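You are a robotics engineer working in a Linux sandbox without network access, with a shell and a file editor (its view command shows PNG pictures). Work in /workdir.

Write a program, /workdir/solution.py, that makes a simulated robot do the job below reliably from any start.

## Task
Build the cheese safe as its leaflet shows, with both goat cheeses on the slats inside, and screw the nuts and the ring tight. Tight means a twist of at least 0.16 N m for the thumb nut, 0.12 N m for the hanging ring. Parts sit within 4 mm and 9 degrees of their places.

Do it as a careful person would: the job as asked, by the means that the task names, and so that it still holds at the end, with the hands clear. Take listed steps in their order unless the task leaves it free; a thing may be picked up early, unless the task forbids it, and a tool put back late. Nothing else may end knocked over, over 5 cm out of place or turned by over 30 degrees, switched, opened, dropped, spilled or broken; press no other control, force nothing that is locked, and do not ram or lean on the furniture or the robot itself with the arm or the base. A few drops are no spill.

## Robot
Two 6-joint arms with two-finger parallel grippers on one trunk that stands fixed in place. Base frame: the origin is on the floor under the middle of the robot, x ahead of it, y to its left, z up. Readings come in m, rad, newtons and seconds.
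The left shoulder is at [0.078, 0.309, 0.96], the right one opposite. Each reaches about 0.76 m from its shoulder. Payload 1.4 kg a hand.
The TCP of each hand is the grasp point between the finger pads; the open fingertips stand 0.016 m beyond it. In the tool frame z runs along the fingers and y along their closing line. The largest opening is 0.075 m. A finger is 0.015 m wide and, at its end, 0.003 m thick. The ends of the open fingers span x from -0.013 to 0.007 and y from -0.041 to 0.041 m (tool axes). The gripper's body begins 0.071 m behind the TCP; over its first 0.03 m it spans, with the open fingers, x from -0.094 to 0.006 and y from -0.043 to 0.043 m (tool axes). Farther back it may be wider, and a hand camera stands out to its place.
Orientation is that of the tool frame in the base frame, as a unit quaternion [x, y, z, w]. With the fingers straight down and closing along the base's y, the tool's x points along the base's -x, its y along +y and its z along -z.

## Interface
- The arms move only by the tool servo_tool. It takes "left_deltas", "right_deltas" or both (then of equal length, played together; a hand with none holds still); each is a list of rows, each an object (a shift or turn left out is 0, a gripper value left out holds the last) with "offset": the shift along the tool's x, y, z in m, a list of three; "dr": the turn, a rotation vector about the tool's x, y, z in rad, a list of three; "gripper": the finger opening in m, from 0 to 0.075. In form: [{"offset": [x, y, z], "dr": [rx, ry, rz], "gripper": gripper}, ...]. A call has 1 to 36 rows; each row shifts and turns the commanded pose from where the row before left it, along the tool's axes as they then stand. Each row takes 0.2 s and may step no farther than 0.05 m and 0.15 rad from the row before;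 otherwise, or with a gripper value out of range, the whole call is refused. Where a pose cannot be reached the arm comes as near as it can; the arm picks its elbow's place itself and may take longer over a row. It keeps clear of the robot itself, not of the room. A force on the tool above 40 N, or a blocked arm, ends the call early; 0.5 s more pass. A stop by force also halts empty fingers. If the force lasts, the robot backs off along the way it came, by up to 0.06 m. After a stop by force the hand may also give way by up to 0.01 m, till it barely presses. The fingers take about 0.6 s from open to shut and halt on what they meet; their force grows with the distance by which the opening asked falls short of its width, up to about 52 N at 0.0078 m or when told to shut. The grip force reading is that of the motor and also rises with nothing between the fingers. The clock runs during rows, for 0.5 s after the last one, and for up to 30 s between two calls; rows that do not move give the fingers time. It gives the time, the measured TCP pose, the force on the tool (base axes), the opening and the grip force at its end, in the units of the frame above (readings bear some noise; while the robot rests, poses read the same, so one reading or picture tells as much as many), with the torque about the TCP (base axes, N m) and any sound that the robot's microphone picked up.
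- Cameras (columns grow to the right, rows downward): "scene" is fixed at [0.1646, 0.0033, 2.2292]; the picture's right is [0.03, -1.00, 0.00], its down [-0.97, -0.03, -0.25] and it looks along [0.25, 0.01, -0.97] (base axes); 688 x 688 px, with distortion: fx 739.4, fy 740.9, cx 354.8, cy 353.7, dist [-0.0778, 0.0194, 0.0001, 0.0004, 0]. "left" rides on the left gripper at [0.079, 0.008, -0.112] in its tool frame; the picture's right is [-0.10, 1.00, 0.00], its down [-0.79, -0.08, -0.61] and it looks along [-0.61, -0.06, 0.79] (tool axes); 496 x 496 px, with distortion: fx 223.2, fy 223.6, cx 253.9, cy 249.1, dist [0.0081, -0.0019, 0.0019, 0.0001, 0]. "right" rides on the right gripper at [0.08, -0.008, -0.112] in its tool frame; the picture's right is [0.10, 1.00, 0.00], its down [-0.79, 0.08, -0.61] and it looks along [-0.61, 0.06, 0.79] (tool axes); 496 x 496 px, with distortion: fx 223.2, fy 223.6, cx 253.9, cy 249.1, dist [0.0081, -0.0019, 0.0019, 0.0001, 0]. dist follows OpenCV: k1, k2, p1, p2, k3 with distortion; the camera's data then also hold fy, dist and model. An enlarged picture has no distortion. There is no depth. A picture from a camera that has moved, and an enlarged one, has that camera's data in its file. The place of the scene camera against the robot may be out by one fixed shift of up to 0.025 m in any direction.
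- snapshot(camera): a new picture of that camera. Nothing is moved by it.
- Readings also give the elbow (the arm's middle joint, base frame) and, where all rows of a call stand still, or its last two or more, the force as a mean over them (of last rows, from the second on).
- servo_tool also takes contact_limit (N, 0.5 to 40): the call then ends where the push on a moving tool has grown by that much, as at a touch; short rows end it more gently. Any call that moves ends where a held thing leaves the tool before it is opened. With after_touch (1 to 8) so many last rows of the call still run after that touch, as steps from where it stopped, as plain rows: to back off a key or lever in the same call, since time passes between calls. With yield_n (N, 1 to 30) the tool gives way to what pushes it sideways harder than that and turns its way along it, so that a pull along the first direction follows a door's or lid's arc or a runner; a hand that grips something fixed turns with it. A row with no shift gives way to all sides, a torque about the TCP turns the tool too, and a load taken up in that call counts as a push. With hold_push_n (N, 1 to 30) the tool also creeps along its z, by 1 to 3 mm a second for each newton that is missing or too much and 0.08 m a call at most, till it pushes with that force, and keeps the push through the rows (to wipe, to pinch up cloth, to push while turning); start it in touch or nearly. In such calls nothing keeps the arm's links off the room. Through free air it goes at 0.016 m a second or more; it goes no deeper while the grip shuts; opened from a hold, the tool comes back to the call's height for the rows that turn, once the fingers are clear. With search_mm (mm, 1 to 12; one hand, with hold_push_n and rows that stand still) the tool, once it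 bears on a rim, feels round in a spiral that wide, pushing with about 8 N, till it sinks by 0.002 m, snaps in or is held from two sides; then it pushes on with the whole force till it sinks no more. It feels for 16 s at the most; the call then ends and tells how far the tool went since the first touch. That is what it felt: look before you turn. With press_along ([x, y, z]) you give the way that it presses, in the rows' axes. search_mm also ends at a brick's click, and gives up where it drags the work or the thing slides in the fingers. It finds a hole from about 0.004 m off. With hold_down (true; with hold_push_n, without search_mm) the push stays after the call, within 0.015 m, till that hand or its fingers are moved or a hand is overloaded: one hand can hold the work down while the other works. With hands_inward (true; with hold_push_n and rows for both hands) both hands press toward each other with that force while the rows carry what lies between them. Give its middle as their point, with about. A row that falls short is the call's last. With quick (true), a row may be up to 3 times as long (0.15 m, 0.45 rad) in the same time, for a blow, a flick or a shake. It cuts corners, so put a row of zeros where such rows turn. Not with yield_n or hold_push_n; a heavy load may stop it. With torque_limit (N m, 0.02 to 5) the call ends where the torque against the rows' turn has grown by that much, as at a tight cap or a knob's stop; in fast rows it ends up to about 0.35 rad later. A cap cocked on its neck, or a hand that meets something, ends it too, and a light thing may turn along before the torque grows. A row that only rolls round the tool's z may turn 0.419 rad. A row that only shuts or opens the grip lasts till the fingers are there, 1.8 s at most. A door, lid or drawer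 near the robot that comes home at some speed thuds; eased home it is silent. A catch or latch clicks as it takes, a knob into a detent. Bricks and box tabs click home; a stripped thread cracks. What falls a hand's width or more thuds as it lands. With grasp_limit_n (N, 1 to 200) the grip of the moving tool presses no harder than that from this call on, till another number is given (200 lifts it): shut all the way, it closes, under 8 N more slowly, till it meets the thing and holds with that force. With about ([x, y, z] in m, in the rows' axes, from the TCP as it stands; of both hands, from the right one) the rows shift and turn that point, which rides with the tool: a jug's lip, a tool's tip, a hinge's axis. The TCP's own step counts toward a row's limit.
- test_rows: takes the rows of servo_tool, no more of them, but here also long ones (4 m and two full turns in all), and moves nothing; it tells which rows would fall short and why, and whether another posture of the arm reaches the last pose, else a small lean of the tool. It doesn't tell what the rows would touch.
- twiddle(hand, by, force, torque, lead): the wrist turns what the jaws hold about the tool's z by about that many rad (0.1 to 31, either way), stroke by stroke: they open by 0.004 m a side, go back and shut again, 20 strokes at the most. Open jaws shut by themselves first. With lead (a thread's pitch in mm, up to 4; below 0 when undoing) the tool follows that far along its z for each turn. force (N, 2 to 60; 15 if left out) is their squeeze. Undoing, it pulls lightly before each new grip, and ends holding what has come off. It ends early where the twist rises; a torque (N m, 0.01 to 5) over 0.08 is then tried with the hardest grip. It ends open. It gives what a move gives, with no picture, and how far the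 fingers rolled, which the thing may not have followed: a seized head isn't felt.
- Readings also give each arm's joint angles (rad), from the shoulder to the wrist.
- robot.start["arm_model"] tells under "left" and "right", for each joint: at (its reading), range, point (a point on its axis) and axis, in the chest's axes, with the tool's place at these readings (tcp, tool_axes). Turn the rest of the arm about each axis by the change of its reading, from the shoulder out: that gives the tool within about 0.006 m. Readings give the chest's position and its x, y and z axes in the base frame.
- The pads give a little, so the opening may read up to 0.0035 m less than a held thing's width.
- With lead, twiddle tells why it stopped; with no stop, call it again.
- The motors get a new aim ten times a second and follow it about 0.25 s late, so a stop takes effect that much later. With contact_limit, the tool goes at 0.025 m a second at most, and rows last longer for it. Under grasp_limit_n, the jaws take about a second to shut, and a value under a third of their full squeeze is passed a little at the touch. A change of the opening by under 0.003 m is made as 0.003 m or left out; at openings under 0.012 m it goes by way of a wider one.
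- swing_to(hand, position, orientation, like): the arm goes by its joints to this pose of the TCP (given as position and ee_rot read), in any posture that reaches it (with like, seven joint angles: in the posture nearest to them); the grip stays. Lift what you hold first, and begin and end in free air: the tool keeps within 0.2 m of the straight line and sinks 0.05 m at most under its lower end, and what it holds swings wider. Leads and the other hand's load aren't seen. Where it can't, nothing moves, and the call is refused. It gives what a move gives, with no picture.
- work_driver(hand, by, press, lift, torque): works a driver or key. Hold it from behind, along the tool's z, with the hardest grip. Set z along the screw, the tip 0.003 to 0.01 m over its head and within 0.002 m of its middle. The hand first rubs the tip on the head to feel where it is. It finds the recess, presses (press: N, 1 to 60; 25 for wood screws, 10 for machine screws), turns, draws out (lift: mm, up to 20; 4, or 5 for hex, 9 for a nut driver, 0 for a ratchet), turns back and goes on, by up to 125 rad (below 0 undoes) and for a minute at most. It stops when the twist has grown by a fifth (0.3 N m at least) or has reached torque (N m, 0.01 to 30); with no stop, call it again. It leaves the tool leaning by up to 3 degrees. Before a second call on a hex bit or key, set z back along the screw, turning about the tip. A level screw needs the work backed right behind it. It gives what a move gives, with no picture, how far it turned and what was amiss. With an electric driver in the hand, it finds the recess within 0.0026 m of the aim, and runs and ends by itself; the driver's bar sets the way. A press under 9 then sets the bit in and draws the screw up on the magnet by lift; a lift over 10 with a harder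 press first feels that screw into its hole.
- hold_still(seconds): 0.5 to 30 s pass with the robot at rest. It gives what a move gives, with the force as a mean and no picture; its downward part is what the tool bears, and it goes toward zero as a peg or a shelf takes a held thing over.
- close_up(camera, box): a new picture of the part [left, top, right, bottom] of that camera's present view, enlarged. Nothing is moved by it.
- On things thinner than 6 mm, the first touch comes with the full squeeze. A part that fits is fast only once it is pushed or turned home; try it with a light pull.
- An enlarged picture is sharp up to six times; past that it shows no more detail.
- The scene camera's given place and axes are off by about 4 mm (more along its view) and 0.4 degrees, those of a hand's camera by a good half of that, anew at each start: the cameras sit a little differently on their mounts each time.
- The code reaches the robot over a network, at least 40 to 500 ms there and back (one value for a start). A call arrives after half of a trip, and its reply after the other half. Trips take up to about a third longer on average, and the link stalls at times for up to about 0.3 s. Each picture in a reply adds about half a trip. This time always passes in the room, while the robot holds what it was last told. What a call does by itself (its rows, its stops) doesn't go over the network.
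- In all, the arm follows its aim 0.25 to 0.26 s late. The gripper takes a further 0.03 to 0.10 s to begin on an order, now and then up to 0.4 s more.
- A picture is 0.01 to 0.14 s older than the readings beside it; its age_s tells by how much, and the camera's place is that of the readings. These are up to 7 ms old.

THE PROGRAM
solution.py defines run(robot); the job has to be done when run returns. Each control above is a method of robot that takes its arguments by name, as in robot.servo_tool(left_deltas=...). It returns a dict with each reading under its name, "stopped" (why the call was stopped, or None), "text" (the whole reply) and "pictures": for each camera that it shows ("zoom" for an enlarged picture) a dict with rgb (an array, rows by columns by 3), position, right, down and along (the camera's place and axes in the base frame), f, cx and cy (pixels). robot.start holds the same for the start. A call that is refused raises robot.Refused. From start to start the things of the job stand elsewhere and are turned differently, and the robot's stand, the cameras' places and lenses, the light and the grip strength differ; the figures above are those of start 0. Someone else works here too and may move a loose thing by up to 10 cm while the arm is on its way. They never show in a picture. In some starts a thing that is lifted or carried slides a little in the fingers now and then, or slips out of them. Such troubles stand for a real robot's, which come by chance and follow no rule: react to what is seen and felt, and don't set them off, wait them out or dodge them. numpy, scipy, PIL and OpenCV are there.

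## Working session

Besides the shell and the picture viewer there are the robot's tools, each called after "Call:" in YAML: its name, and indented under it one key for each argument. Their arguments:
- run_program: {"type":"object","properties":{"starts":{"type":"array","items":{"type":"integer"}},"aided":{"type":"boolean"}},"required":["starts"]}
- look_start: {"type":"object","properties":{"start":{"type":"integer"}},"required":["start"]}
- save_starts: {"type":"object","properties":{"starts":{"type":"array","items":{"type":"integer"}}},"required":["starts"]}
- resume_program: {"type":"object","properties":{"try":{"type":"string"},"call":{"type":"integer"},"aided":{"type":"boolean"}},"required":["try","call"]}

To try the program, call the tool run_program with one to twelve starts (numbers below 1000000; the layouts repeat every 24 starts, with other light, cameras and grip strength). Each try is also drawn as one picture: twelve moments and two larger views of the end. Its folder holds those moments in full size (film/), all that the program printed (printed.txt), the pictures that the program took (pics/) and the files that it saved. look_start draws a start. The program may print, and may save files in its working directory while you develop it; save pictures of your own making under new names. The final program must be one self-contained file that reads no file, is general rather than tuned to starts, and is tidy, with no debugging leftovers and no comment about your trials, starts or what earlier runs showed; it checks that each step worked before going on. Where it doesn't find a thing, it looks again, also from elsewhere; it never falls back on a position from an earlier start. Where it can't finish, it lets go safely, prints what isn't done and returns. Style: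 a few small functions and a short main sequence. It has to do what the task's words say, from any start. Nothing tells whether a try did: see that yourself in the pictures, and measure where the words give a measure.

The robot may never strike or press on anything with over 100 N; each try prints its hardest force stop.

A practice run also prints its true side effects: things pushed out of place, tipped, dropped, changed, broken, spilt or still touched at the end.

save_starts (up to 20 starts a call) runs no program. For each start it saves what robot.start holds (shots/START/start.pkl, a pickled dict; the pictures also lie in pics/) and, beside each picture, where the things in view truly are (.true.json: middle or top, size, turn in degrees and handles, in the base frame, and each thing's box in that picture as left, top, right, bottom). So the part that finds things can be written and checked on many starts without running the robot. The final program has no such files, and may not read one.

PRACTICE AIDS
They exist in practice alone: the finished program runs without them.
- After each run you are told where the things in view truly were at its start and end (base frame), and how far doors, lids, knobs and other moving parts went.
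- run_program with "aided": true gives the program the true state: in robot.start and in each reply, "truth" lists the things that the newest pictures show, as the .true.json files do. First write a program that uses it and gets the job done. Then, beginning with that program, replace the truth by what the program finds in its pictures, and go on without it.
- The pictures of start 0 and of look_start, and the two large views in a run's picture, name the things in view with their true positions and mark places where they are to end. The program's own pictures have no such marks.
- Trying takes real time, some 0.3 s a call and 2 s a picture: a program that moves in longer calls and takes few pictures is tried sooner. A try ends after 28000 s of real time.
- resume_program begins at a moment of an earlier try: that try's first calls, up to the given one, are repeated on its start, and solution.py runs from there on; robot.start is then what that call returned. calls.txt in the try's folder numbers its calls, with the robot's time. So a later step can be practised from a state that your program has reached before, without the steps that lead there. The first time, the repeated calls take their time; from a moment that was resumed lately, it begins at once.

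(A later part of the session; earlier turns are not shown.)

```bash
cd /workdir; cat src/j_carry.py src/k_base.py
```

```text
# ---------------------------------------------------------------- taking, carrying and fitting parts

SEATS = dict(
    slat=[pose((0, y, 26.3 * MM)) for y in NOTCHES],
    cheese=[pose(vec(0, side * 33.4, 38.3) * MM) for side in SIGNS],
    post=[pose((corner * 78.1 + 20 * EZ) * MM, rotation((k + 2) * np.pi / 2 * EZ)) for k, corner in enumerate(CORNERS)],
    panel=[turn(k * np.pi / 2 * EZ) @ pose(vec(0, 78.1, 20) * MM) for k in range(4)],
    roof=[pose(120 * MM * EZ)],
    nut=[pose((corner * 78.1 + 132 * EZ) * MM) for corner in CORNERS],
    ring=[pose(149 * MM * EZ)])
# How far over its seat a part first meets what guides it, and how well it has to be lined up there.
ENTRY = dict(slat=0.004, cheese=0.0, post=0.12, panel=0.1, roof=0.02, nut=0.008, ring=0.008)
# How far over its seat a part is brought before it is lined up.
ABOVE = dict(slat=0.022, cheese=0.02, post=0.14, panel=0.125, roof=0.04, nut=0.025, ring=0.025)
LEEWAY = dict(slat=spread((2.5, 1.2, 2.5), (3, 1.5, 0.8)), cheese=spread(2, 3), post=spread((1.3, 1.3, 2.5), (0.8, 0.8, 1.5)),
              panel=spread((1.3, 1, 2.5), (0.8, 0.6, 0.6)), roof=spread((1.3, 1.3, 2.5), (0.8, 0.8, 0.5)),
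              nut=spread((0.6, 0.6, 1.5), (1.5, 1.5, 30)), ring=spread((0.6, 0.6, 1.5), (1.5, 1.5, 10)))
# The stretches of the way down (mm over the seat), and whether the part has to find an opening in them.
STRETCHES = dict(slat=[(8, -1, True)], cheese=[(5, 0, False)], post=[(124, 113, True), (113, 14, False), (14, 4, True), (4, -1, False)],
                 panel=[(104, 94, True), (94, 50, False), (50, -1, False)], roof=[(24, 13, True), (13, -1, False)])
SQUEEZE = dict(cheese=4)


def line_up(cell, arm, wanted, look, leeway, tries=3):
    """Looks and corrects till the tool, or the part that it holds, is at the pose wanted."""
    for _ in range(tries):
        look()
        mover = arm.held or arm
        error = difference(mover.T, wanted())
        trace("line up", error / spread(1, 1))
        if (np.abs(error) < leeway).all():
            return True
        cell.slide(arm, wanted() @ inverse(mover.T) @ arm.T)
    return False


def lift_of(cell, part):
    """How far a part has to go straight up to be free of the safe, or of the table."""
    if np.abs(carry(inverse(cell.base.T), part.p)[:2]).max() > 0.1:
        return HOVER
    return max(0.01, TABLE_Z + SEATS[part.kind][0][2, 3] + ABOVE[part.kind] - carry(part.T, part.shape.corners)[:, 2].min())


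def take(cell, leg):
    arm, part = leg.arm, leg.part
    hover = max(HOVER, carry(part.T, part.shape.corners)[:, 2].max() + 0.025 - (part.T @ leg.hold)[2, 3])
    look = functools.partial(cell.expect, [arm.camera], [part])
    cell.make_room(arm, [part.T @ leg.hold])
    come_down(cell, arm, lambda: part.T @ leg.hold, hover, leg.gap, look, spread((5, 4, 8), 4))
    line_up(cell, arm, lambda: part.T @ leg.hold, look, spread(1.5, 2), 2)
    off = difference(part.T @ leg.hold, arm.T) * (1, 0, 1, 0, 1, 0)
    cell.send({arm: [dict(gripper=0.0), {}]}, grasp_limit_n=SQUEEZE.get(part.kind, 200))
    if not leg.width - 5 * MM < arm.gap < leg.gap - 11 * MM:
        raise Failed(f"the fingers missed the {part.kind}")
    cell.belief.put(part, arm.T @ inverse(nudged(leg.hold, off)), arm, spread((2, 0.4, 2), (0.7, 1.5, 0.7)), arm.T[:3, :3])
    arm.held, arm.width, part.merit = part, leg.width, 2.0
    draw_back(cell, arm, lift_of(cell, part))


def way_out(cell, arm, tool, height):
    """The move that takes the hand straight up from a pose; where the arm is too short for that, at a slant or with a turn."""
    asides, best = [unit(way * (1, 1, 0)) for way in (-tool[:3, 2], arm.shoulder - tool[:3, 3])], (-np.inf, None)
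    for lean, aside, twist in itertools.product((0, 0.2, 0.5, 0.9), asides, (0, 0.25, -0.25)):
        move = shifted(turn(twist * EZ, tool[:3, 3]), height * (EZ + lean * aside))
        way = arm.line(move @ tool, tool, 0.006)
        room = clearance(arm, way, cell.obstacles(arm)).min() if lean or twist else FAR
        best = best_of([best, (min(leeway(way).min(), 0) + 50 * min(room - MM, 0), move)])
        if best[0] == 0:
            break
    return best[1]


def draw_back(cell, arm, height):
    cell.slide(arm, way_out(cell, arm, arm.T, height) @ arm.T)


def come_down(cell, arm, wanted, height, gap, look, leeway):
    """Brings the tool over the pose wanted, lines it up there, and lowers it."""
    arm.errand, arm.hand.shape = wanted(), hand_shape(round((gap or arm.gap) / MM))
    over = way_out(cell, arm, wanted(), height)
    cell.travel(arm, arm.posture(over @ wanted()), gap)
    line_up(cell, arm, lambda: over @ wanted() @ (arm.held.local if arm.held else np.eye(4)), look, leeway)
    cell.slide(arm, wanted())


def open_and_rise(cell, arm, part):
    """Opens the fingers a little and draws them up and away from a part."""
    cell.send({arm: [dict(gripper=min(arm.gap + 12 * MM, 0.075))]})
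    draw_back(cell, arm, max(0.03, carry(part.T, part.shape.corners)[:, 2].max() + 0.03 - arm.p[2]))


def let_go(cell, arm):
    part, arm.held = arm.held, None
    cell.belief.attach(part, None)
    open_and_rise(cell, arm, part)


def set_down(cell, arm, target):
    part = arm.held
    arm.errand = target @ inverse(part.local)
    look = functools.partial(cell.expect, [arm.camera, cell.scene], [part])
    cell.make_room(arm, [arm.errand])
    cell.travel(arm, arm.posture(shifted(arm.errand, 0.03 * EZ)))
    cell.jostle(part)
    look()
    if part.kind == "panel":
        lower(cell, arm, lambda rise: shifted(target, rise * EZ), look, 0.02, 0.008, True)
    cell.slide(arm, shifted(target, -1.5 * MM * EZ) @ inverse(part.local), 0.3)
    let_go(cell, arm)
    if part.kind == "ring" and tilt_of(target) < 0.6:
        cell.belief.put(part, flat(*part.p[:2], yaw_of(part.T)), None, on_table(3, 10))
    else:
        fall = table_gaps(part.shape, part.T) - RACK_SLOTS[0][1] * MM * (part.kind == "panel")
        cell.belief.put(part, shifted(part.T, -fall * EZ), None, spread((2, 2, 1), (1, 1, 3)))
    part.merit = 2.0
    cell.expect([arm.camera], [part])


def empty_hands(cell):
    for arm in cell.arms:
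        if arm.held:
            set_down(cell, arm, held_leg(cell, arm, []).target)


def watch(cell, arm, target):
    """Brings the other hand's camera to a side view of a seat. Gives the cameras to look with, and the points to frame."""
    part, other = arm.held, cell.other(arm)
    points = np.r_[carry(part.T, part.shape.corners), carry(shifted(target, ENTRY[part.kind] / 2 * EZ), part.shape.corners)]
    below = Body("robot", target @ inverse(part.local), shape=arm.hand.shape)
    posture = viewpoint(cell, other, points[::max(len(points) // 40, 1)], 0.27, part.p - arm.camera.p, [below])
    if posture is None:
        return [arm.camera, cell.scene]
    cell.travel(other, posture)
    return [arm.camera, other.camera]


def offer(cell, arm, seat):
    """Carries the held part over its seat. Gives its pose at a height over the seat, and a way to look at it."""
    part, entry = arm.held, ENTRY[arm.held.kind]

    def over(rise):
        return shifted(cell.base.T @ seat, rise * EZ)

    def look():
        cell.expect(cameras, [part, cell.base], np.r_[carry(part.T, part.shape.corners), carry(over(entry - 0.04), part.shape.corners)])

    arm.errand = over(0) @ inverse(part.local)
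    cell.make_room(arm, [over(rise) @ inverse(part.local) for rise in (0, entry)])
    cell.travel(arm, arm.posture(over(ABOVE[part.kind]) @ inverse(part.local)))
    cell.jostle(part)
    part.merit = 2.0
    cameras = watch(cell, arm, over(0)) if entry else [arm.camera, cell.scene]
    line_up(cell, arm, lambda: over(ABOVE[part.kind]), look, spread(6, 3), 2)
    return over, look


def circling(first, last, radius):
    """Poses that sink from one to the other and circle a little meanwhile, so that a part slips off a rim."""
    shares = np.linspace(0, 1, 15)[1:]
    swings = radius * np.sin(np.pi * shares ** 1.5)[:, None] * np.c_[np.cos(14 * shares), np.sin(14 * shares), np.sin(9 * shares)]
    return [shifted(between(first, last, min(2.5 * share, 1)), swing * (1, 1, 0)) @ turn(5 * swing * EZ) for share, swing in zip(shares, swings)]


def lower(cell, arm, over, look, high, low, guided):
    """One stretch of the way down. Where the part catches on a rim, it is lifted, lined up and aimed more to the other side."""
    part, aside = arm.held, np.zeros(3)
    for attempt in range(6):
        if attempt or high > ENTRY[part.kind]:
            cell.slide(arm, shifted(over(high), aside) @ inverse(part.local))
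            line_up(cell, arm, lambda: shifted(over(high), aside), look, LEEWAY[part.kind], 3)
        if guided or attempt:
            way = circling(part.T, shifted(over(low), aside), (1.2 + 0.5 * attempt) * MM)
            cell.move(arm, arm.posture(np.array(way) @ inverse(part.local)))
        else:
            cell.slide(arm, over(low) @ inverse(part.local), 0.25)
        cell.jostle(part, cell.base)
        look()
        off = part.p - over(max(low, 0))[:3, 3]
        trace("lowered", part.kind, low, difference(over(low), part.T) / spread(1, 1), arm.force)
        if off[2] < (1.5 * MM if part.kind == "slat" else 3 * MM if low <= 0 or arm.force[2] > 4 else 5 * MM):
            return
        aside = np.clip(aside - np.clip(off, -1.3 * MM, 1.3 * MM), -2.5 * MM, 2.5 * MM) * (1, 1, 0)
    raise Failed(f"the {part.kind} does not go in")


def insert(cell, arm, seat):
    """Lowers the held part into its seat and lets it go."""
    part = arm.held
    over, look = offer(cell, arm, seat)
    for high, low, guided in STRETCHES[part.kind]:
        lower(cell, arm, over, look, high * MM, low * MM, guided)
    let_go(cell, arm)
    cell.belief.put(part, over(0), cell.base, spread((1.5, 1.5, 0.7), (0.7, 0.7, 2)))


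def seat_of(cell, part):
    """The number of the seat in which a part sits, or on whose thread it stands; None if there is none."""
    for number, seat in enumerate(SEATS[part.kind]):
        for same in SAME[part.kind]:
            off = difference(cell.base.T @ seat, part.T @ same)
            off[2] = max(off[2] - 6 * MM, 0) if part.kind in KNURL else off[2]
            off[0] *= 0.1 if part.kind == "panel" else 1
            off[5] *= part.kind not in ("cheese", *KNURL)
            if np.linalg.norm(off[:3]) < 3.5 * MM and np.linalg.norm(off[3:]) < 8 * DEG:
                return number
    return None


def note_seated(cell, part):
    """Tells whether a part is in a seat; if so, it rides with the base from now on. The grooves leave a panel just one place."""
    part.seat = seat_of(cell, part)
    cell.belief.attach(part, None if part.seat is None else cell.base)
    if part.kind == "panel" and part.seat is not None:
        cell.belief.put(part, cell.base.T @ SEATS["panel"][part.seat], cell.base, spread(1, 0.7))
    return part.seat is not None


def open_seats(cell, kind):
    """The free seats of a kind that come next: the far ones first."""
    taken = [body.seat for body in cell.things if body.kind == kind]
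    ahead = {k: (cell.base.T @ seat)[0, 3] for k, seat in enumerate(SEATS[kind]) if k not in taken}
    return [k for k in ahead if ahead[k] > max(ahead.values()) - 0.04]


# ---------------------------------------------------------------- bringing the base within reach

def work_place(cell, y):
    """The arms reach over the safe only when it stands near the table's edge."""
    yaw = yaw_of(cell.base.T)
    return flat(max(cell.edge + 0.097, min(cell.base.p[0], 0.41)), np.clip(y, -0.22, 0.12), yaw - wrap(yaw, np.pi))


def on_the_table(cell):
    return [part for kind in SEATS if kind != "panel" for part in cell.loose(kind)]


def in_the_way(cell, goal):
    poses = np.array([between(cell.base.T, goal, share) for share in np.linspace(0, 1, 12)])
    return [part for part in on_the_table(cell) if gaps(cell.base.shape, poses[1:], [part]).min() < 0.008]


def aside_leg(cell, part, base):
    """The carry to a free place from which a part can later be fitted."""
    return first_leg(cell, [part], [Spot(cell, part, base @ seat, ABOVE[part.kind]) for seat in SEATS[part.kind]], direct=False)


def put_aside(cell, parts, base):
    """Moves one of these parts to a free place."""
    for part in parts:
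        if leg := aside_leg(cell, part, base):
            take(cell, leg)
            return set_down(cell, leg.arm, leg.target)
    raise Failed("no way to clear the ground")


def rod_holds(cell, goal):
    """For each arm, a hold on the near rod on its side that lasts all the way to the goal."""
    choices = []
    for arm in cell.arms:
        rod = max(CORNERS, key=lambda corner: cell.base.T[:3, :3] @ corner @ (-1, arm.side, 0)) * 78.1 * MM + 0.112 * EZ
        tools = np.array([heading_pose(carry(cell.base.T, rod), -arm.side * heading * DEG, pitch * DEG) @ pose(-6 * MM * EZ)
                          for heading in range(25, 80, 8) for pitch in range(0, 60, 6)])
        holds = inverse(cell.base.T) @ tools
        ways = arm.posture(np.array([shifted(tools, HOVER * EZ), tools, goal @ holds]))
        off_middle = (arm.side * (tools[:, 1, :3] @ hand_shape(32).corners.T + tools[:, 1, 3:] - cell.base.p[1])).min(1)
        cost = tightness(leeway(ways).min(0), 0.15) + 0.5 * (1 + tools[:, 2, 2]) + 2 * np.exp(-off_middle / 0.012)
        for postures in ways[1:]:
            cost += tightness(clearance(arm, postures, [body for body in cell.things if body is not cell.base] + [cell.chest], hand_shape(32)), 6 * MM)
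        if not np.isfinite(cost.min()):
            raise Failed("no way to take hold of the base")
        choices.append(holds[cost.argmin()])
    return choices


def drag_base(cell, goal):
    """Slides the base along the table by its two near rods."""
    base, holds = cell.base, dict(zip(cell.arms, rod_holds(cell, goal)))
    cell.make_room(cell.arms[0], [base.T @ holds[cell.arms[0]]])
    for arm, hold in holds.items():
        look = functools.partial(cell.expect, [arm.camera], [base])
        cell.jostle(base)
        come_down(cell, arm, lambda: base.T @ hold, HOVER, 0.032, look, spread(3, 4))
        line_up(cell, arm, lambda: base.T @ hold, look, spread(1.2, 3), 2)
    cell.send({arm: [dict(gripper=0.0), {}] for arm in holds}, grasp_limit_n=200)
    if min(arm.gap for arm in holds) < 2 * MM:
        raise Failed("the fingers missed a rod")
    for _ in range(3):
        start, count = base.T, int(np.abs(difference(base.T, goal) / spread(12, 3)).max()) + 1
        ways = {arm: [between(start, goal, k / count) @ inverse(start) @ arm.T for k in range(1, count + 1)] for arm in holds}
        stopped = cell.send({arm: arm.rows(arm.posture(np.array(way))) + [{}, {}] for arm, way in ways.items()})
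        middles = [(arm.T @ inverse(hold))[:2, 3] for arm, hold in holds.items()]
        cell.belief.put(base, flat(*np.mean(middles, 0), yaw_of(start if stopped else goal)), None, on_table(5, 2))
        cell.expect([arm.camera for arm in holds] + [cell.scene], [base])
        trace("dragged", difference(goal, base.T) / spread(1, 1))
        if stopped or np.linalg.norm(base.p - goal[:3, 3]) < 4 * MM:
            break
    cell.send({arm: [dict(gripper=0.022)] for arm in holds})
    cell.jostle(base)
    for arm in holds:
        draw_back(cell, arm, 0.05)


def bring_base(cell, y):
    """Clears the way and slides the base to the work place. Tells whether it stands there."""
    empty_hands(cell)
    goal = work_place(cell, y)
    cell.kept_free = [Body("room", shifted(goal, 0.1 * EX), shape=KEPT_FREE)]
    if cell.base.p[0] < max(goal[0, 3] + 0.008, 0.44) and np.abs(difference(cell.base.T, goal) / spread(35, 10)).max() < 1:
        return True
    if parts := in_the_way(cell, goal):
        put_aside(cell, parts, goal)
    else:
        drag_base(cell, goal)
    return False
```

```bash
cd /workdir; cat src/l_screw.py src/m_fetch.py src/y_job.py src/z_main.py; cat devhead.py m1.py xlib.py
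```

```text
# ---------------------------------------------------------------- screwing

LEAD = MM / (2 * np.pi)
HEADINGS = 48
# The width across which a part is turned, and the turn after which it can be taken in the same way again.
KNURL = dict(nut=(24 * MM, 1e-6), ring=(35.5 * MM, np.pi / 2))
# The twist at which a stroke ends (N m), and the squeeze under which the pads slip on a nut at about that twist (N).
TIGHT, SLIPPING_GRIP = 0.3, 40


def turning_room(cell, part, T):
    """The spot of a part on its thread, and by arm, heading and grip how far the tool can turn clockwise there."""
    spot = Spot(cell, part, T, 0.008, turns=yaws(HEADINGS))
    spot.check()
    free = spot.costs - spot.dislike < 2.2
    return spot, (np.cumprod([np.roll(free, k, 1) for k in range(HEADINGS)], 0).sum(0) - 1) * 2 * np.pi / HEADINGS


def seat_spot(cell, part, T):
    """The spot at a seat. On a thread, grips count for more the farther they can turn."""
    if part.kind not in KNURL:
        return Spot(cell, part, T, ABOVE[part.kind])
    spot = Spot(cell, part, T, ABOVE[part.kind], turns=yaws(HEADINGS))
    spot.check()
    room = turning_room(cell, part, T)[1]
    spot.costs += 4 * np.exp(-room / 1.2) + np.where(room < 0.5, np.inf, 0)
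    return spot


def axis_of(cell, part):
    return cell.base.T @ pose((inverse(cell.base.T) @ part.T)[:3, 3])


def swing(cell, arm, axis, tool, angle, speed=1.0, gap=None, **options):
    """Turns the tool clockwise about an upright axis, sinking as the thread does. Tells why it was stopped."""
    shares = np.linspace(0, 1, int(abs(angle) / (0.122 * speed)) + 2)[1:]
    tools = [shifted(turn(-share * angle * EZ, axis[:3, 3]) @ tool, -share * angle * LEAD * EZ) for share in shares]
    return cell.send({arm: [dict(gripper=gap)] * (gap is not None) + arm.rows(arm.posture(np.array(tools))) + [{}, {}]}, **options)


def plan_strokes(cell, part):
    """The arm, the first hold and the span of the longest stroke; an arm that is near has the advantage."""
    axis, (width, period) = axis_of(cell, part), KNURL[part.kind]
    spot, room = turning_room(cell, part, axis)
    near = np.array([np.linalg.norm(arm.p - part.p) < 0.07 for arm in cell.arms])[:, None, None]
    worth = np.minimum(room, 3.6) + 0.01 * room - 0.6 * spot.dislike + 0.5 * near
    usable = np.isclose(spot.grips.widths, width) & (room > period + 0.3)
    if not usable.any():
        raise Failed(f"no room to turn the {part.kind}")
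    number, heading, grip = np.unravel_index(np.where(usable, worth, -np.inf).argmax(), room.shape)
    arm, tool = cell.arms[number], spot.tools[heading, grip]
    trace("strokes", arm.name, room[number, heading, grip] / DEG, "pitch", np.arccos(min(1, -tool[2, 2])) / DEG)
    span = room[number, heading, grip]
    return SimpleNamespace(part=part, arm=arm, hold=inverse(axis) @ tool, span=span, period=period * (1 + (span > 2 * period + 0.05)),
                           gap=width + 13 * MM, done=None)


def reach_back(cell, plan):
    """Brings the open fingers round the part, as far back in the stroke as they can take it."""
    arm, part = plan.arm, plan.part

    def skip():
        closing = inverse(part.T) @ axis_of(cell, part) @ plan.hold
        return np.arctan2(-closing[0, 1], closing[1, 1]) % plan.period

    def look():
        cell.expect([arm.camera], [part, cell.base], carry(part.T, part.shape.middle + 0.035 * np.array(CORNERS)))

    def wanted():
        return axis_of(cell, part) @ turn(-(done + wrap(skip() - done, plan.period)) * EZ) @ plan.hold

    done = skip()
    if plan.done is None:
        cell.make_room(arm, [axis_of(cell, part) @ turn(-share * plan.span * EZ) @ plan.hold for share in (0, 0.3, 0.7, 1)])
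        come_down(cell, arm, wanted, 0.6 * part.shape.high[2] + 0.016, plan.gap, look, spread(3, 3))
    elif swing(cell, arm, axis_of(cell, part), axis_of(cell, part) @ turn(-plan.done * EZ) @ plan.hold, done - plan.done, gap=plan.gap):
        raise Failed(f"the {arm.name} arm was stopped")
    cell.jostle(cell.base)
    line_up(cell, arm, wanted, look, spread(1.3, 3), 2)
    plan.done = done


def stroke(cell, plan, force, speed, most=np.inf, **options):
    """Grips the part and turns it by one stroke. Gives the angle, and whether the twist stopped it."""
    arm, part = plan.arm, plan.part
    reach_back(cell, plan)
    cell.send({arm: [dict(gripper=0.0)]}, grasp_limit_n=force)
    if arm.gap < 3 * MM:
        raise Failed(f"the fingers missed the {part.kind}")
    gap, before, axis, angle = arm.gap, arm.T, axis_of(cell, part), min(plan.span - plan.done, most)
    stopped = swing(cell, arm, axis, axis @ turn(-plan.done * EZ) @ plan.hold, angle, speed, **options)
    angle += wrap(-yaw_of(arm.T @ inverse(before)) - angle + 1.5) - 1.5
    plan.done += angle
    note_turned(cell, arm, part, angle)
    trace("stroke", part.kind, force, angle / DEG, "twist", arm.twist, "height", height_of(part) * 1e3, "turns", part.turns, (stopped or "")[:30])
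    return angle, bool(stopped) and arm.gap > gap - 4 * MM


def height_of(part):
    """How far a part on its thread stands over its seat."""
    return part.local[2, 3] - SEATS[part.kind][part.seat][2, 3]


def note_turned(cell, arm, part, angle):
    """Lets the part follow the stroke. A ring that is not held by its rim lies flat between the fingers."""
    part.turns += angle / (2 * np.pi)
    sink, slip = np.clip(height_of(part), 0, max(angle, 0) * LEAD), 0
    if part.kind == "ring" and arm.gap < 28 * MM:
        closing = (inverse(part.T) @ arm.T)[:2, 1]
        slip = wrap(np.arctan2(-closing[0], closing[1]) + angle, np.pi)
    cell.belief.relabel(part, pose(-sink * EZ, rotation((slip - angle) * EZ)))
    cell.belief.loosen(part, spread((0.15, 0.15, 0.4), (0.2, 0.2, 3)))


def start_thread(cell, arm, seat):
    """Sets the held part on its thread, gives it a first turn and lets it go."""
    part = arm.held
    over, look = offer(cell, arm, seat)
    lower(cell, arm, over, look, 11 * MM, 5 * MM, True)
    tool = over(5 * MM) @ inverse(part.local)
    way = arm.posture(np.array([turn(-angle * EZ, over(0)[:3, 3]) @ tool for angle in np.arange(0, 3.6, 0.1)]))
    others = [body for body in cell.things if body is not part] + [cell.chest]
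    free = (leeway(way) > 0.08) & (clearance(arm, way, others, arm.hand.shape) > MM)
    cell.make_room(arm, np.r_[[tool], arm.tool(way[free])])
    angle = 0.1 * max(np.cumprod(free).sum() - 1, 0)
    swing(cell, arm, over(0), tool, angle)
    trace("started", angle / DEG)
    let_go(cell, arm)
    cell.belief.put(part, over(6 * MM) @ turn(-angle * EZ), cell.base, spread((0.7, 0.7, 1), (1, 1, 4)))
    part.turns = angle / (2 * np.pi)


def screw_down(cell, part):
    """Runs a part down its thread with a light grip, then turns it with the hardest one till the twist stops it twice."""
    plan, stops, most = plan_strokes(cell, part), 0, part.turns + 9
    for _ in range(70):
        hard = stops or height_of(part) < 2.4 * MM or part.turns > 4.6
        angle, stopped = stroke(cell, plan, *((200, 0.6) if hard else (10, 1.0)), torque_limit=TIGHT)
        stops = (stops + 1 if angle < 12 * DEG else 1) if stopped else 0
        part.tight = stops >= 2 and height_of(part) < 2.8 * MM
        if part.tight or stops > 4 or part.turns > most:
            break
    if part.tight and part.kind == "nut":
        stroke(cell, plan, SLIPPING_GRIP, 0.4, 30 * DEG)
    open_and_rise(cell, plan.arm, part)
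    if not part.tight:
        raise Failed(f"the {part.kind} does not come tight")



# ---------------------------------------------------------------- fetching parts that are hard to get at

def is_awkward(cell, part, T, base):
    """Whether no hand could well take a part at this pose when its turn comes, with the safe at the pose base."""
    later = list(SEATS)[list(SEATS).index(part.kind) + 1:]
    things = [body for body in cell.things if body.kind in ("rack", "leaflet") or body.kind == "panel" and "panel" in later]
    safe = Body("base", base, shape=None if "post" in later else WHOLE_SAFE)
    return Spot(cell, part, T).check(things + [safe]).cost.min() > 5


def awkward_parts(cell, base):
    return [part for part in on_the_table(cell) if is_awkward(cell, part, part.T, base)]


def blockers(cell, part):
    """The loose parts that keep the hands from this one, the worst first."""
    def cost_without(gone):
        return Spot(cell, part, part.T).check([body for body in cell.things if body not in gone]).cost.min()

    near = [other for other in on_the_table(cell) if other is not part and np.linalg.norm(other.p - part.p) < 0.2]
    return sorted(near, key=lambda other: (cost_without([other]), np.linalg.norm(other.p - part.p))) if cost_without(near) < 5 < cost_without([]) else []


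def rough_leg(cell, post):
    """The carry of a standing post to a free place by a pinch at its very top, from any side."""
    places = [carry(post.T, post.shape.middle), *free_places(cell, post)]
    source, *rests = [Spot(cell, post, flat(*place[:2]), 0.012, turns=yaws(48), pinches=grips("peg")) for place in places]
    chain, _ = cheapest_chain([source], [], rests)
    leg = chain and leg_between(cell, *chain, [])
    if leg:
        leg.width = 26 * MM
    return leg


def far_out(cell, T):
    return min(np.linalg.norm((T[:3, 3] - arm.shoulder)[:2]) for arm in cell.arms)


def sweeps(cell, part, slat):
    """Spots at which a slat lies behind a part, ready to push it to where it can be taken or at least nearer; each with its push."""
    middle, corners = carry(part.T, part.shape.middle), carry(part.T, part.shape.corners)
    others, spots = [body for body in cell.things if body is not part and body is not slat], []
    for heading, offset in itertools.product(np.arange(0, 360, 10) * DEG, (-0.042, 0.042)):
        way = rotation(heading * EZ) @ EX
        start = flat(*(middle - (((middle - corners) @ way).max() + 13 * MM) * way)[:2], heading + np.pi / 2, TABLE_Z + 3 * MM) @ pose(offset * EX)
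        for length in (0.04, 0.07, 0.1):
            push, end = (length + 7 * MM) * way, shifted(part.T, length * way)
            spot, last = Spot(cell, slat, start, 0.025), Spot(cell, slat, shifted(start, push), 0.025)
            swept = [(shape, np.array([shifted(T, share * push) for share in np.linspace(0, 1, 8)])) for shape, T in ((slat.shape, start), (part.shape, part.T))]
            if (spot.rough + last.rough).min() == np.inf or end[0, 3] < cell.edge + 0.025 or min(gaps(*sweep, others).min() for sweep in swept) < 4 * MM:
                break
            gain = far_out(cell, part.T) - far_out(cell, end)
            rest = min(Spot(cell, part, end).check().cost.min(), 10 - 100 * gain if gain > 0.015 and far_out(cell, end) > 0.65 else np.inf)
            if rest < 10:
                spot.check().costs += last.check().costs + 20 * length + 2 * rest
                spot.push = push
                spots.append(spot)
    return spots


def rake(cell, part):
    """Pushes a part towards where a hand can take it, with the side of a slat."""
    slats = [slat for slat in cell.loose("slat") if slat is not part]
    spots = sweeps(cell, part, slats[0]) if slats else []
    leg = spots and first_leg(cell, slats, spots)
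    if not leg:
        raise Failed(f"no way to get at a {part.kind}")
    arm, slat, start = leg.arm, leg.part, shifted(leg.target, -part.p)
    take(cell, leg)
    if leg.goal is None:
        return set_down(cell, arm, leg.target)
    look = functools.partial(cell.expect, [arm.camera, cell.scene], [slat, part])
    cell.park(cell.other(arm))
    come_down(cell, arm, lambda: shifted(start, part.p) @ inverse(slat.local), 0.025, None, look, spread(2, 1))
    cell.slide(arm, shifted(arm.T, spots[leg.goal].push), 0.2)
    cell.belief.put(part, shifted(part.T, spots[leg.goal].push * 0.9), None, on_table(8, 8))
    draw_back(cell, arm, 0.03)
    empty_hands(cell)
    take_stock(cell)


def fetch(cell, parts):
    """One step that brings one of these parts to a better place: by a proper grip, a rough one, by making room, or with a rake."""
    part = parts[RANDOM.integers(len(parts))]
    if leg := aside_leg(cell, part, cell.base.T):
        take(cell, leg)
        set_down(cell, leg.arm, leg.target)
    elif others := blockers(cell, part):
        put_aside(cell, others, cell.base.T)
    elif leg := part.kind == "post" and abs(part.T[2, 2]) > 0.95 and rough_leg(cell, part):
        take(cell, leg)
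        check_load(cell, leg.arm)
        empty_hands(cell)
    else:
        rake(cell, part)


def fetch_awkward(cell):
    """Works on a part that would be hard to get at later. Tells whether there is none."""
    empty_hands(cell)
    if parts := awkward_parts(cell, cell.base.T):
        fetch(cell, parts)
    return not parts


# ---------------------------------------------------------------- the job

def advance(cell, kind):
    """One step with a part of this kind: a carry to its seat or to a better place to take it from, or screwing it down."""
    if kind in KNURL and (started := [part for part in cell.safe if part.kind == kind and not part.tight]):
        return screw_down(cell, started[0])
    holder = next((arm for arm in cell.arms if arm.held), None)
    parts = [holder.held] if holder else cell.loose(kind)
    if not parts:
        raise Failed(f"a {kind} is not found")
    ends = [seat_spot(cell, parts[0], cell.base.T @ SEATS[kind][k]) for k in open_seats(cell, kind) if parts[0].kind == kind]
    leg = held_leg(cell, holder, ends) if holder else first_leg(cell, parts, ends)
    if leg is None:
        return fetch(cell, parts)
    seat = inverse(cell.base.T) @ leg.target
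    if not holder:
        take(cell, leg)
    if leg.goal is None:
        return set_down(cell, leg.arm, leg.target)
    (start_thread if kind in KNURL else insert)(cell, leg.arm, seat)
    cell.expect([leg.arm.camera], [leg.part, cell.base], carry(leg.part.T, leg.part.shape.corners * 1.3))
    trace("seated", kind, difference(seat, leg.part.local) / spread(1, 1))
    if not note_seated(cell, leg.part):
        raise Failed(f"the {kind} is not in its seat")


def undone(cell):
    """The kinds of parts that are still to be fitted, in the leaflet's order."""
    done = [part.kind for part in cell.safe if part.tight or part.kind not in KNURL]
    return [kind for kind in SEATS if done.count(kind) < len(SEATS[kind])]


def check_load(cell, arm):
    part = arm.held
    points = np.r_[carry(part.T, part.shape.corners * 1.3), arm.p + 0.03 * np.array(CORNERS)]
    if not cell.find_in_hand([arm.camera.zoom(points, 0.6), cell.scene.zoom(points, 0.17)], part):
        raise Failed(f"the {part.kind} is not seen in the hand")


def free_hands(cell):
    """Takes the hands away from what they touch, and finds out what they still hold."""
    for arm in cell.arms:
        arm.mishaps, arm.errand = arm.mishaps + [arm.errand] * (arm.errand is not None), None
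        if arm.has_lost:
            part, arm.held = arm.held, None
            cell.belief.attach(part, None)
            cell.things.remove(part)
        if arm.held:
            draw_back(cell, arm, lift_of(cell, arm.held))
            check_load(cell, arm)
        elif clearance(arm, arm.q[None], cell.things + missing(cell))[0] < 0.015:
            cell.send({arm: [dict(gripper=min(arm.gap + 12 * MM, 0.075))]})
            draw_back(cell, arm, 0.05)


def persist(cell, step, *details, tries=8):
    """Repeats a step till it tells that its work is done. After a step that went wrong, first finds out anew where everything is."""
    failures = 0
    for _ in range(150):
        try:
            if cell.upset:
                free_hands(cell)
                take_stock(cell)
            for arm in cell.arms:
                arm.errand = None
            done = step(cell, *details)
            failures, cell.upset = 0, False
        except cell.troubles as trouble:
            trace("trouble", repr(trouble))
            done, failures, cell.upset = False, failures + 1, True
            if failures == tries:
                raise Failed(trouble) from trouble
        if not cell.upset: trace("step", cell, step.__name__, undone(cell)[:1])
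        if done:
            return
    raise Failed("the work makes no headway")


def lay_out(cell):
    """Brings the base within reach, and all parts. Where the base is in the way of that, it goes to one side."""
    for y in cell.base.p[1] + vec(0, 0.09, -0.07):
        with contextlib.suppress(Failed):
            persist(cell, bring_base, y)
            return persist(cell, fetch_awkward, tries=3)


def build(cell):
    """Does the next step of the leaflet. Tells whether all are done."""
    for kind in undone(cell)[:1]:
        advance(cell, kind)
    return not undone(cell)


def lower_and_leave(cell):
    """Leaves what a hand still holds on whatever lies under it, and takes the arms away."""
    for arm in cell.arms:
        if arm.held:
            way = arm.line(shifted(arm.T, -0.4 * EZ), spacing=2 * MM)
            free = (clearance(arm, way, cell.obstacles(arm)) > 0) & (leeway(way) > 0)
            cell.move(arm, way[:np.cumprod(free).sum() + 1], 0.3)
            let_go(cell, arm)
        cell.park(arm)


def stand_clear(cell):
    for step in [free_hands] * cell.upset + [empty_hands, lower_and_leave]:
        with contextlib.suppress(*cell.troubles):
            step(cell)



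def run(robot):
    cell = Cell(robot)
    try:
        persist(cell, first_survey, tries=3)
        lay_out(cell)
        persist(cell, build)
        print("The cheese safe is built.")
    except Failed as trouble:
        print(f"Giving up: {trouble}. Not done: {', '.join(undone(cell))}.")
    stand_clear(cell)
import pickle, time, os, sys, traceback
np.set_printoptions(precision=1, suppress=True, linewidth=170)
class Counted:
    def __init__(s, robot, n=0): s.r, s.n, s.t, s.truth = robot, n, 0, None; s.start, s.Refused = robot.start, robot.Refused
    def __getattr__(s, name):
        def call(**k):
            r = getattr(s.r, name)(**k); s.n += 1; s.t = r.get('time_s', s.t); s.last = r
            if r.get('truth'): s.truth = r['truth']
            return r
        return call
DEV = SimpleNamespace(robot=None, t0=time.time(), log=None, cell=None)
def dev_overlay(view, bodies, allb):
    im = np.ascontiguousarray(view.rgb).copy()
    for b in bodies:
        if not len(b.shape.marks) or not in_view(view, b): continue
        n, pix, nor, s = visible_marks(view, b, allb)
        for u, nn in zip(pix, nor):
            t = np.array([nn[1], -nn[0]]) * 1.5
            cv2.line(im, tuple(int(v * 16) for v in u - t), tuple(int(v * 16) for v in u + t), (0, 255, 0), 1, cv2.LINE_AA, 4)
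    return im
def dump_state(cell):
    fr = cell.belief.frames; num = lambda f: None if f is None else fr.index(f)
    return dict(P=cell.belief.P.copy(), edge=cell.edge, ends=cell.ends, things=[num(b) for b in cell.things], kept=[b.T for b in cell.kept_free],
        frames=[dict(local=f.local, parent=num(f.parent), kind=getattr(f, 'kind', None), held=num(getattr(f, 'held', None)), nominal=getattr(f, 'nominal', None),
                     **{k: getattr(f, k) for k in ('seat', 'merit', 'grooves', 'white', 'errors', 'read_q', 'reading', 'aim', 'gap', 'width', 'force', 'tight', 'turns', 'mishaps') if hasattr(f, k)}) for f in fr])
def load_state(cell, st):
    B = cell.belief
    while len(B.frames) < len(st['frames']):
        cell.stock.append(B.add(Body('panel', np.eye(4)), spread(1, 1)))
        for b in cell.stock:
            if b.kind == 'rack': b.shape = EMPTY_RACK
    fr = B.frames; get = lambda k: None if k is None else fr[k]
    B.P = st['P'].copy(); cell.floor.local = flat(st['edge'], 0); cell.edge = st['edge']; cell.ends = st.get('ends', (-.7, .5)); cell.things = [fr[k] for k in st['things']]
    cell.kept_free = [Body('room', T, shape=KEPT_FREE) for T in st['kept']]
    for f, d in zip(fr, st['frames']):
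        vars(f).update({k: v for k, v in d.items() if k not in ('parent', 'held', 'kind', 'nominal')}); f.parent = get(d['parent'])
        if isinstance(f, Camera): f.nominal = d['nominal']
        if isinstance(f, Arm):
            f.held = get(d['held']); f.terms = f.error_terms(f.read_q); f.hand.shape = hand_shape(round(f.gap / MM)); f.nudge(0)
def trace(tag, *a):
    if DEV.robot is None: return
    n = DEV.robot.n
    if DEV.log is None: DEV.log = open('log.txt', 'w'); os.makedirs('dbg', exist_ok=True)
    def fmt(x): return '%.3g' % x if isinstance(x, (float, np.floating)) else str(x)
    if tag == 'sent':
        rows, r = a
        a = [f"{arm.name[0]}{len(o)} F{np.round(arm.force).astype(int)} g{arm.gap*1e3:.1f}" for arm, o in rows.items()] + [r['stopped'] or '']
        extra = [l for l in r['text'].split('\n') if 'sound' in l.lower() or 'hear' in l.lower() or 'micro' in l.lower()]
        a += extra
    if tag == 'before':
        pickle.dump((dump_state(a[0]), [v.camera.name for v in a[1]], [a[0].belief.frames.index(b) for b in a[2]]), open(f'dbg/pre{n}.pkl', 'wb')); return
    if tag == 'look':
        cell, views, subjects, scores, widen = a; allb = cell.bodies()
        ims = [cv2.resize(dev_overlay(v, cell.things, allb), (496, 496), interpolation=cv2.INTER_AREA) for v in views]
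        cv2.imwrite(f'dbg/{n:04d}{"w" * os.path.exists(f"dbg/{n:04d}.jpg")}.jpg', np.hstack(ims)[..., ::-1])
        a = ['+'.join(v.camera.name[0] for v in views)] + ['%s %.2f' % (b.kind, -1 if s is None else s) for b, s in zip(subjects, scores)][:8] + ['W'] * widen
    if tag == 'trouble':
        pickle.dump(dump_state(DEV.cell), open(f'dbg/trouble{n}.pkl', 'wb'))
        if not a[0].startswith('Failed'): DEV.log.write(traceback.format_exc())
    if tag == 'step':
        pickle.dump(dump_state(a[0]), open(f'dbg/step{n}.pkl', 'wb')); a = a[1:]
    line = '%d t%.0f r%.0f %s %s' % (n, DEV.robot.t, time.time() - DEV.t0, tag, ' '.join(map(fmt, a)))
    DEV.log.write(line + '\n'); DEV.log.flush()
    DEV.troubles = getattr(DEV, 'troubles', []) + [a[0]] * (tag == 'trouble')
    if tag == 'end' or tag == 'trouble' and len(DEV.troubles) <= 7: print(line[:130])
    if tag == 'trouble' and (len(DEV.troubles) > 22 or DEV.troubles[-5:] == [a[0]] * 5): raise RuntimeError('dev abort')

def job(cell, *stages):
    try:
        for stage in stages: stage(cell)
        trace('end', 'DONE')
    except Failed as trouble:
        trace('end', 'FAILED', trouble, undone(cell))
    except Exception as e:
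        DEV.log.write(traceback.format_exc()); trace('end', 'CRASH', repr(e))
    stand_clear(cell)
def s_survey(cell):
    persist(cell, first_survey, tries=3); trace('step', cell, 'surveyed', [b.kind for b in missing(cell)])
def s_lay(cell):
    lay_out(cell); trace('step', cell, 'laid out', cell.base.p * 1e3)
def s_build(cell): persist(cell, build)
def run(robot):
    pickle.dump(robot.start, open('start.pkl', 'wb'))
    DEV.robot = robot = Counted(robot); cell = DEV.cell = Cell(robot)
    job(cell, s_survey, s_lay, s_build)
def tell(tag, part, arm):
    t = DEV.robot.truth or []
    t = t['things'] if isinstance(t, dict) else t
    near = [x for x in t if np.linalg.norm(vec(*x['centre'])[:2] - part.p[:2]) < 0.02 and ('nut' in x['name'] or 'ring' in x['name'])]
    roof = [x for x in t if 'roof' in x['name']]
    trace(tag, (inverse(DEV.cell.base.T) @ part.T)[:3, 3] * 1e3, 'base', DEV.cell.base.p * 1e3, [{k: v for k, v in x.items() if k not in ('box', 'name', 'size')} for x in near], [(x['centre'], x['yaw']) for x in roof])
def resumed(robot, n, run):
    import glob
    run = glob.glob(f'/workdir/runs/{run}*')[0]
    start = run + '/start.pkl' if os.path.exists(run + '/start.pkl') else f'/workdir/shots/{int(run.split("start")[1]) % 24}/start.pkl'
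    DEV.robot = robot = Counted(robot, n); robot.start = pickle.load(open(start, 'rb')); pickle.dump(robot.start, open('start.pkl', 'wb'))
    cell = DEV.cell = Cell(robot); load_state(cell, pickle.load(open(glob.glob(f'{run}/dbg/step{n}.pkl') and f'{run}/dbg/step{n}.pkl' or f'{run}/dbg/trouble{n}.pkl', 'rb')))
    cell.send({arm: [{}] for arm in cell.arms}); return cell
```

```bash
cd /workdir; grep -n -E "trouble|leg|seated|stroke|started|relocated|gone|find|confirm|shifted|end" runs/025_start71/log.txt | awk -F: '{print $2 $3}' | cut -c1-170 | sed -n 1,400p | grep -v -E "confirm|find " | sed -n 1,140p
```

```text
40 t70 r83 leg slat left True 10 pitch 30 30
58 t106 r105 held leg slat left 0.9 False 0
78 t124 r127 shifted slat
83 t124 r135 gone nut [167.5 -57.6 740.2]
99 t156 r171 leg slat right True 1.6 pitch 7 7
114 t187 r219 relocated slat 1.42 1.39 1.17 1.15 1.18 1.16 0 1.16 0 1.04 1.06 1.19 1.39 1.08 1.11 1.15 0.988 1.31 0 1.14 1.09 1.21
132 t223 r241 seated slat [-1.5  0.6 -0.  -0.1 -0.1  0.2]
132 t223 r242 leg slat right True 2.7 pitch 8 7
143 t252 r259 shifted base
143 t252 r283 relocated slat 1.53 1.23 1.11 1.15 0 1.2 1.19 1.05 0 1.22 1.13 1.15 1.22 1.22 1.32 1.13 1.15 1.14 1.23 1.19 1.19 1.05
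164 t298 r318 seated slat [-1.8 -0.8 -0.1 -0.2 -0.  -0.2]
164 t298 r318 leg slat left True 3.5 pitch 37 38
184 t335 r346 seated slat [ 0.  -0.2 -0.2  0.2  0.1  0. ]
184 t335 r346 leg slat left False 2.4 pitch 23 23
187 t346 r351 shifted slat
193 t351 r355 shifted slat
199 t361 r362 shifted slat
200 t365 r364 trouble Failed('the left arm was stopped stopped in row 8 (left hand)
203 t366 r378 relocated slat 1.68 1.69 1.75 1.62 1.68 1.51 1.77 1.31 1.48 1.52 1.62 1.17 1.43 1.22 1.74 1.4 1.66 1.75 1.74 1.07 1.66 1.16
224 t378 r408 held leg slat left 0.9 False 0
231 t396 r417 leg slat left False 1.6 pitch 1 0
242 t417 r432 shifted slat
246 t422 r436 leg slat right True 2 pitch 22 23
271 t473 r472 seated slat [-0.1 -0.5 -0.  -0.  -0.1  0. ]
271 t473 r473 leg cheese right True 1.1 pitch 30 30
275 t488 r479 shifted cheese
284 t501 r506 relocated cheese 0.933 1.28 0.987 0.78 0.883 0.911 0.883 1.04 0.621 0.852 0.932 1.06 0.691 0.749 0.93 0.798 0.89 0.783 0.712 0.735 0.843 0.74
293 t524 r521 seated cheese [ 0.1  0.4 -0.3  0.3 -0.1 -0. ]
293 t524 r523 leg cheese left True 1.5 pitch 52 52
296 t538 r529 shifted cheese
306 t557 r568 relocated cheese 0.975 1.38 0 1.05 0.96 0.887 0.992 1.02 0.712 0.871 0.753 0.889 0.888 0.71 1.02 1.07 1.09 1.06 0.881 0.939 0.938 0.934
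312 t583 r585 shifted cheese
312 t583 r608 relocated cheese 1.07 1.16 0.995 0.995 1.08 1.01 0.971 0.89 1.02 0.892 0.947 0.843 0.884 0.575 1.1 1.12 1.2 1.13 1.04 1.04 1.15 1.14
318 t608 r625 shifted cheese
322 t612 r632 shifted cheese
322 t612 r655 relocated cheese 1.4 1.46 0.994 0.923 0.962 0.723 1.15 0.883 0.8 0.801 1.57 0.75 0.926 0.696 1.22 1.47 1.24 1.46 1.21 1.41 1.12 1.42
325 t638 r668 shifted cheese
325 t638 r668 seated cheese [-2.3  5.7  0.2 -1.1 -0.2  0.8]
325 t638 r668 trouble Failed('the cheese is not in its seat')
346 t651 r691 leg cheese right True 0.9 pitch 1 0
366 t681 r710 seated cheese [ 0.  -1.3 -0.3  0.2  0.1 -0.1]
366 t681 r711 leg post right True 0.3 pitch 22 22
395 t725 r751 seated post [-1.3 -0.3  0.2 -0.1  0.2  0. ]
395 t725 r751 leg post right True 0.3 pitch 30 30
431 t782 r807 seated post [-0.3  0.5  0.   0.1  0.  -0.7]
431 t782 r807 leg post right True 0.3 pitch 15 15
441 t797 r821 shifted base
459 t821 r846 seated post [ 0.7  0.3  0.1 -0.1 -0.  -0.5]
459 t821 r846 leg post right True 1.3 pitch 30 30
492 t882 r901 seated post [ 0.6  1.2  0.3 -0.2  0.1  0.1]
492 t882 r902 leg panel right True 1.8 pitch 52 52
522 t927 r947 seated panel [ 0.   0.9 -0.  -0.2 -0.   1.2]
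522 t927 r947 leg panel right True 0.1 pitch 22 22
524 t931 r950 shifted panel
550 t964 r1022 relocated panel 1.46 1.45 1.05 1.13 1.04 1.07 0.877 0.895 1.04 1.07 0.69 0.727 0.986 1.1 0 0 0 0 0 0 0 0
553 t996 r1049 seated panel [ 0.1 -0.6  0.   0.1 -0.   0.2]
553 t996 r1049 leg panel right True 0.1 pitch 22 22
579 t1043 r1089 seated panel [ 0.1 -0.6  0.   0.2 -0.  -0.1]
579 t1043 r1089 leg panel right True 0.3 pitch 22 22
609 t1086 r1124 seated panel [-0.   2.1 -0.1  1.5  0.  -0.1]
609 t1086 r1124 leg roof right True 0.2 pitch 22 22
639 t1135 r1160 seated roof [-0.5  0.8  0.4  0.1 -0.1  0.2]
639 t1135 r1169 leg nut right True 2.1 pitch 0 0
649 t1163 r1178 trouble Failed('the nut has slipped out')
659 t1173 r1201 leg nut right True 2.2 pitch 0 0
689 t1244 r1259 started 201
692 t1246 r1260 seated nut [  0.1   0.    6.4   0.1   0.3 159.2]
692 t1246 r1263 strokes right 225 pitch 0.166
700 t1269 r1279 stroke nut 10 224 twist 0.02 height 5.46 turns 1.18 
704 t1287 r1292 stroke nut 10 225 twist 0.01 height 4.72 turns 1.8 
709 t1306 r1307 stroke nut 10 224 twist 0.06 height 4.04 turns 2.43 
716 t1327 r1324 stroke nut 10 225 twist 0 height 3.45 turns 3.05 
720 t1346 r1339 stroke nut 10 224 twist 0.01 height 2.72 turns 3.67 
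724 t1364 r1354 stroke nut 10 224 twist 0.06 height 2.1 turns 4.3 
730 t1386 r1378 stroke nut 200 225 twist 0 height 1.41 turns 4.92 
735 t1409 r1398 stroke nut 200 225 twist 0.05 height 0.77 turns 5.55 
743 t1434 r1418 stroke nut 200 196 twist -0.13 height 0.163 turns 6.09 stopped in row 13 (right hand)
747 t1444 r1424 stroke nut 200 2.13 twist -0.13 height 0.0639 turns 6.1 stopped in row 3 (right hand)
751 t1452 r1430 stroke nut 40 28.1 twist 0.19 height 0.0486 turns 6.18 
753 t1454 r1438 leg nut right True 3 pitch 15 15
755 t1464 r1441 shifted nut
760 t1468 r1446 trouble Failed('the nut is not where it should be')
769 t1480 r1456 gone nut [267.4  79.4 739.9]
771 t1480 r1466 leg nut right True 3.1 pitch 15 15
781 t1502 r1474 trouble Failed('the nut is not where it should be')
789 t1513 r1490 leg nut right True 3.5 pitch 34 34
791 t1528 r1494 shifted nut
799 t1543 r1506 shifted base
814 t1570 r1531 started 143
817 t1573 r1534 seated nut [   0.2   -0.1    6.5    0.2    0.1 -143.2]
817 t1573 r1536 strokes right 225 pitch 7.91
826 t1599 r1551 stroke nut 10 224 twist 0 height 5.83 turns 1.02 
833 t1620 r1562 stroke nut 10 224 twist 0.01 height 5.32 turns 1.64 
837 t1638 r1572 stroke nut 10 224 twist 0.06 height 4.76 turns 2.27 
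841 t1656 r1582 stroke nut 10 224 twist 0.03 height 4.14 turns 2.89 
848 t1677 r1594 stroke nut 10 224 twist 0.03 height 3.51 turns 3.51 
855 t1697 r1606 stroke nut 10 224 twist 0.03 height 2.91 turns 4.14 
862 t1718 r1622 stroke nut 10 224 twist 0.03 height 2.29 turns 4.76 
870 t1743 r1642 stroke nut 200 225 twist 0.05 height 1.66 turns 5.38 
875 t1765 r1660 stroke nut 200 225 twist 0.08 height 1.1 turns 6.01 
882 t1782 r1671 stroke nut 200 33.6 twist -0.07 height 1.02 turns 6.1 stopped in row 9 (right hand)
889 t1790 r1677 stroke nut 200 3.07 twist -0.16 height 1.12 turns 6.11 stopped in row 3 (right hand)
896 t1800 r1686 stroke nut 40 29.2 twist 0.13 height 1.07 turns 6.19 
898 t1802 r1698 leg nut right True 2.1 pitch 7 8
908 t1834 r1714 shifted nut
982 t1919 r1832 trouble Failed('the nut does not go in')
985 t1922 r1865 relocated nut 0.795 1.43 1.28 1.19 1.44 1.21 1.77 0.716 1.17 1.03 1.46 1.15 1.33 0.849 0.838 1.21 1.03 1.35 0.838 1.08 1.09 1.03
990 t1954 r1884 trouble Failed('no place for the nut')
993 t1958 r1910 relocated nut 1.51 1.9 1.9 1.47 1.9 1.08 1.57 1.22 1.9 1.16 1.44 1.02 0.997 0.879 1.9 1.3 1.9 1.38 1.53 1.05 1.91 0.965
997 t1981 r1923 trouble Failed('no place for the nut')
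1000 t1985 r1949 relocated nut 1.94 1.94 1.95 1.37 1.5 1.16 1.42 1.4 1.56 1.1 1.43 1.22 1.6 1.07 1.95 1.38 1.72 1.42 1.39 0.918 0.995 0.988
1004 t2009 r1964 trouble Failed('no place for the nut')
1004 t2009 r1964 trouble Failed('the right arm does not reach that far')
1004 t2009 r1964 trouble Failed('the right arm does not reach that far')
1004 t2009 r1964 trouble Failed('the right arm does not reach that far')
1004 t2009 r1964 trouble Failed('the right arm does not reach that far')
1004 t2009 r1964 end FAILED the right arm does not reach that far ['nut', 'ring']
```

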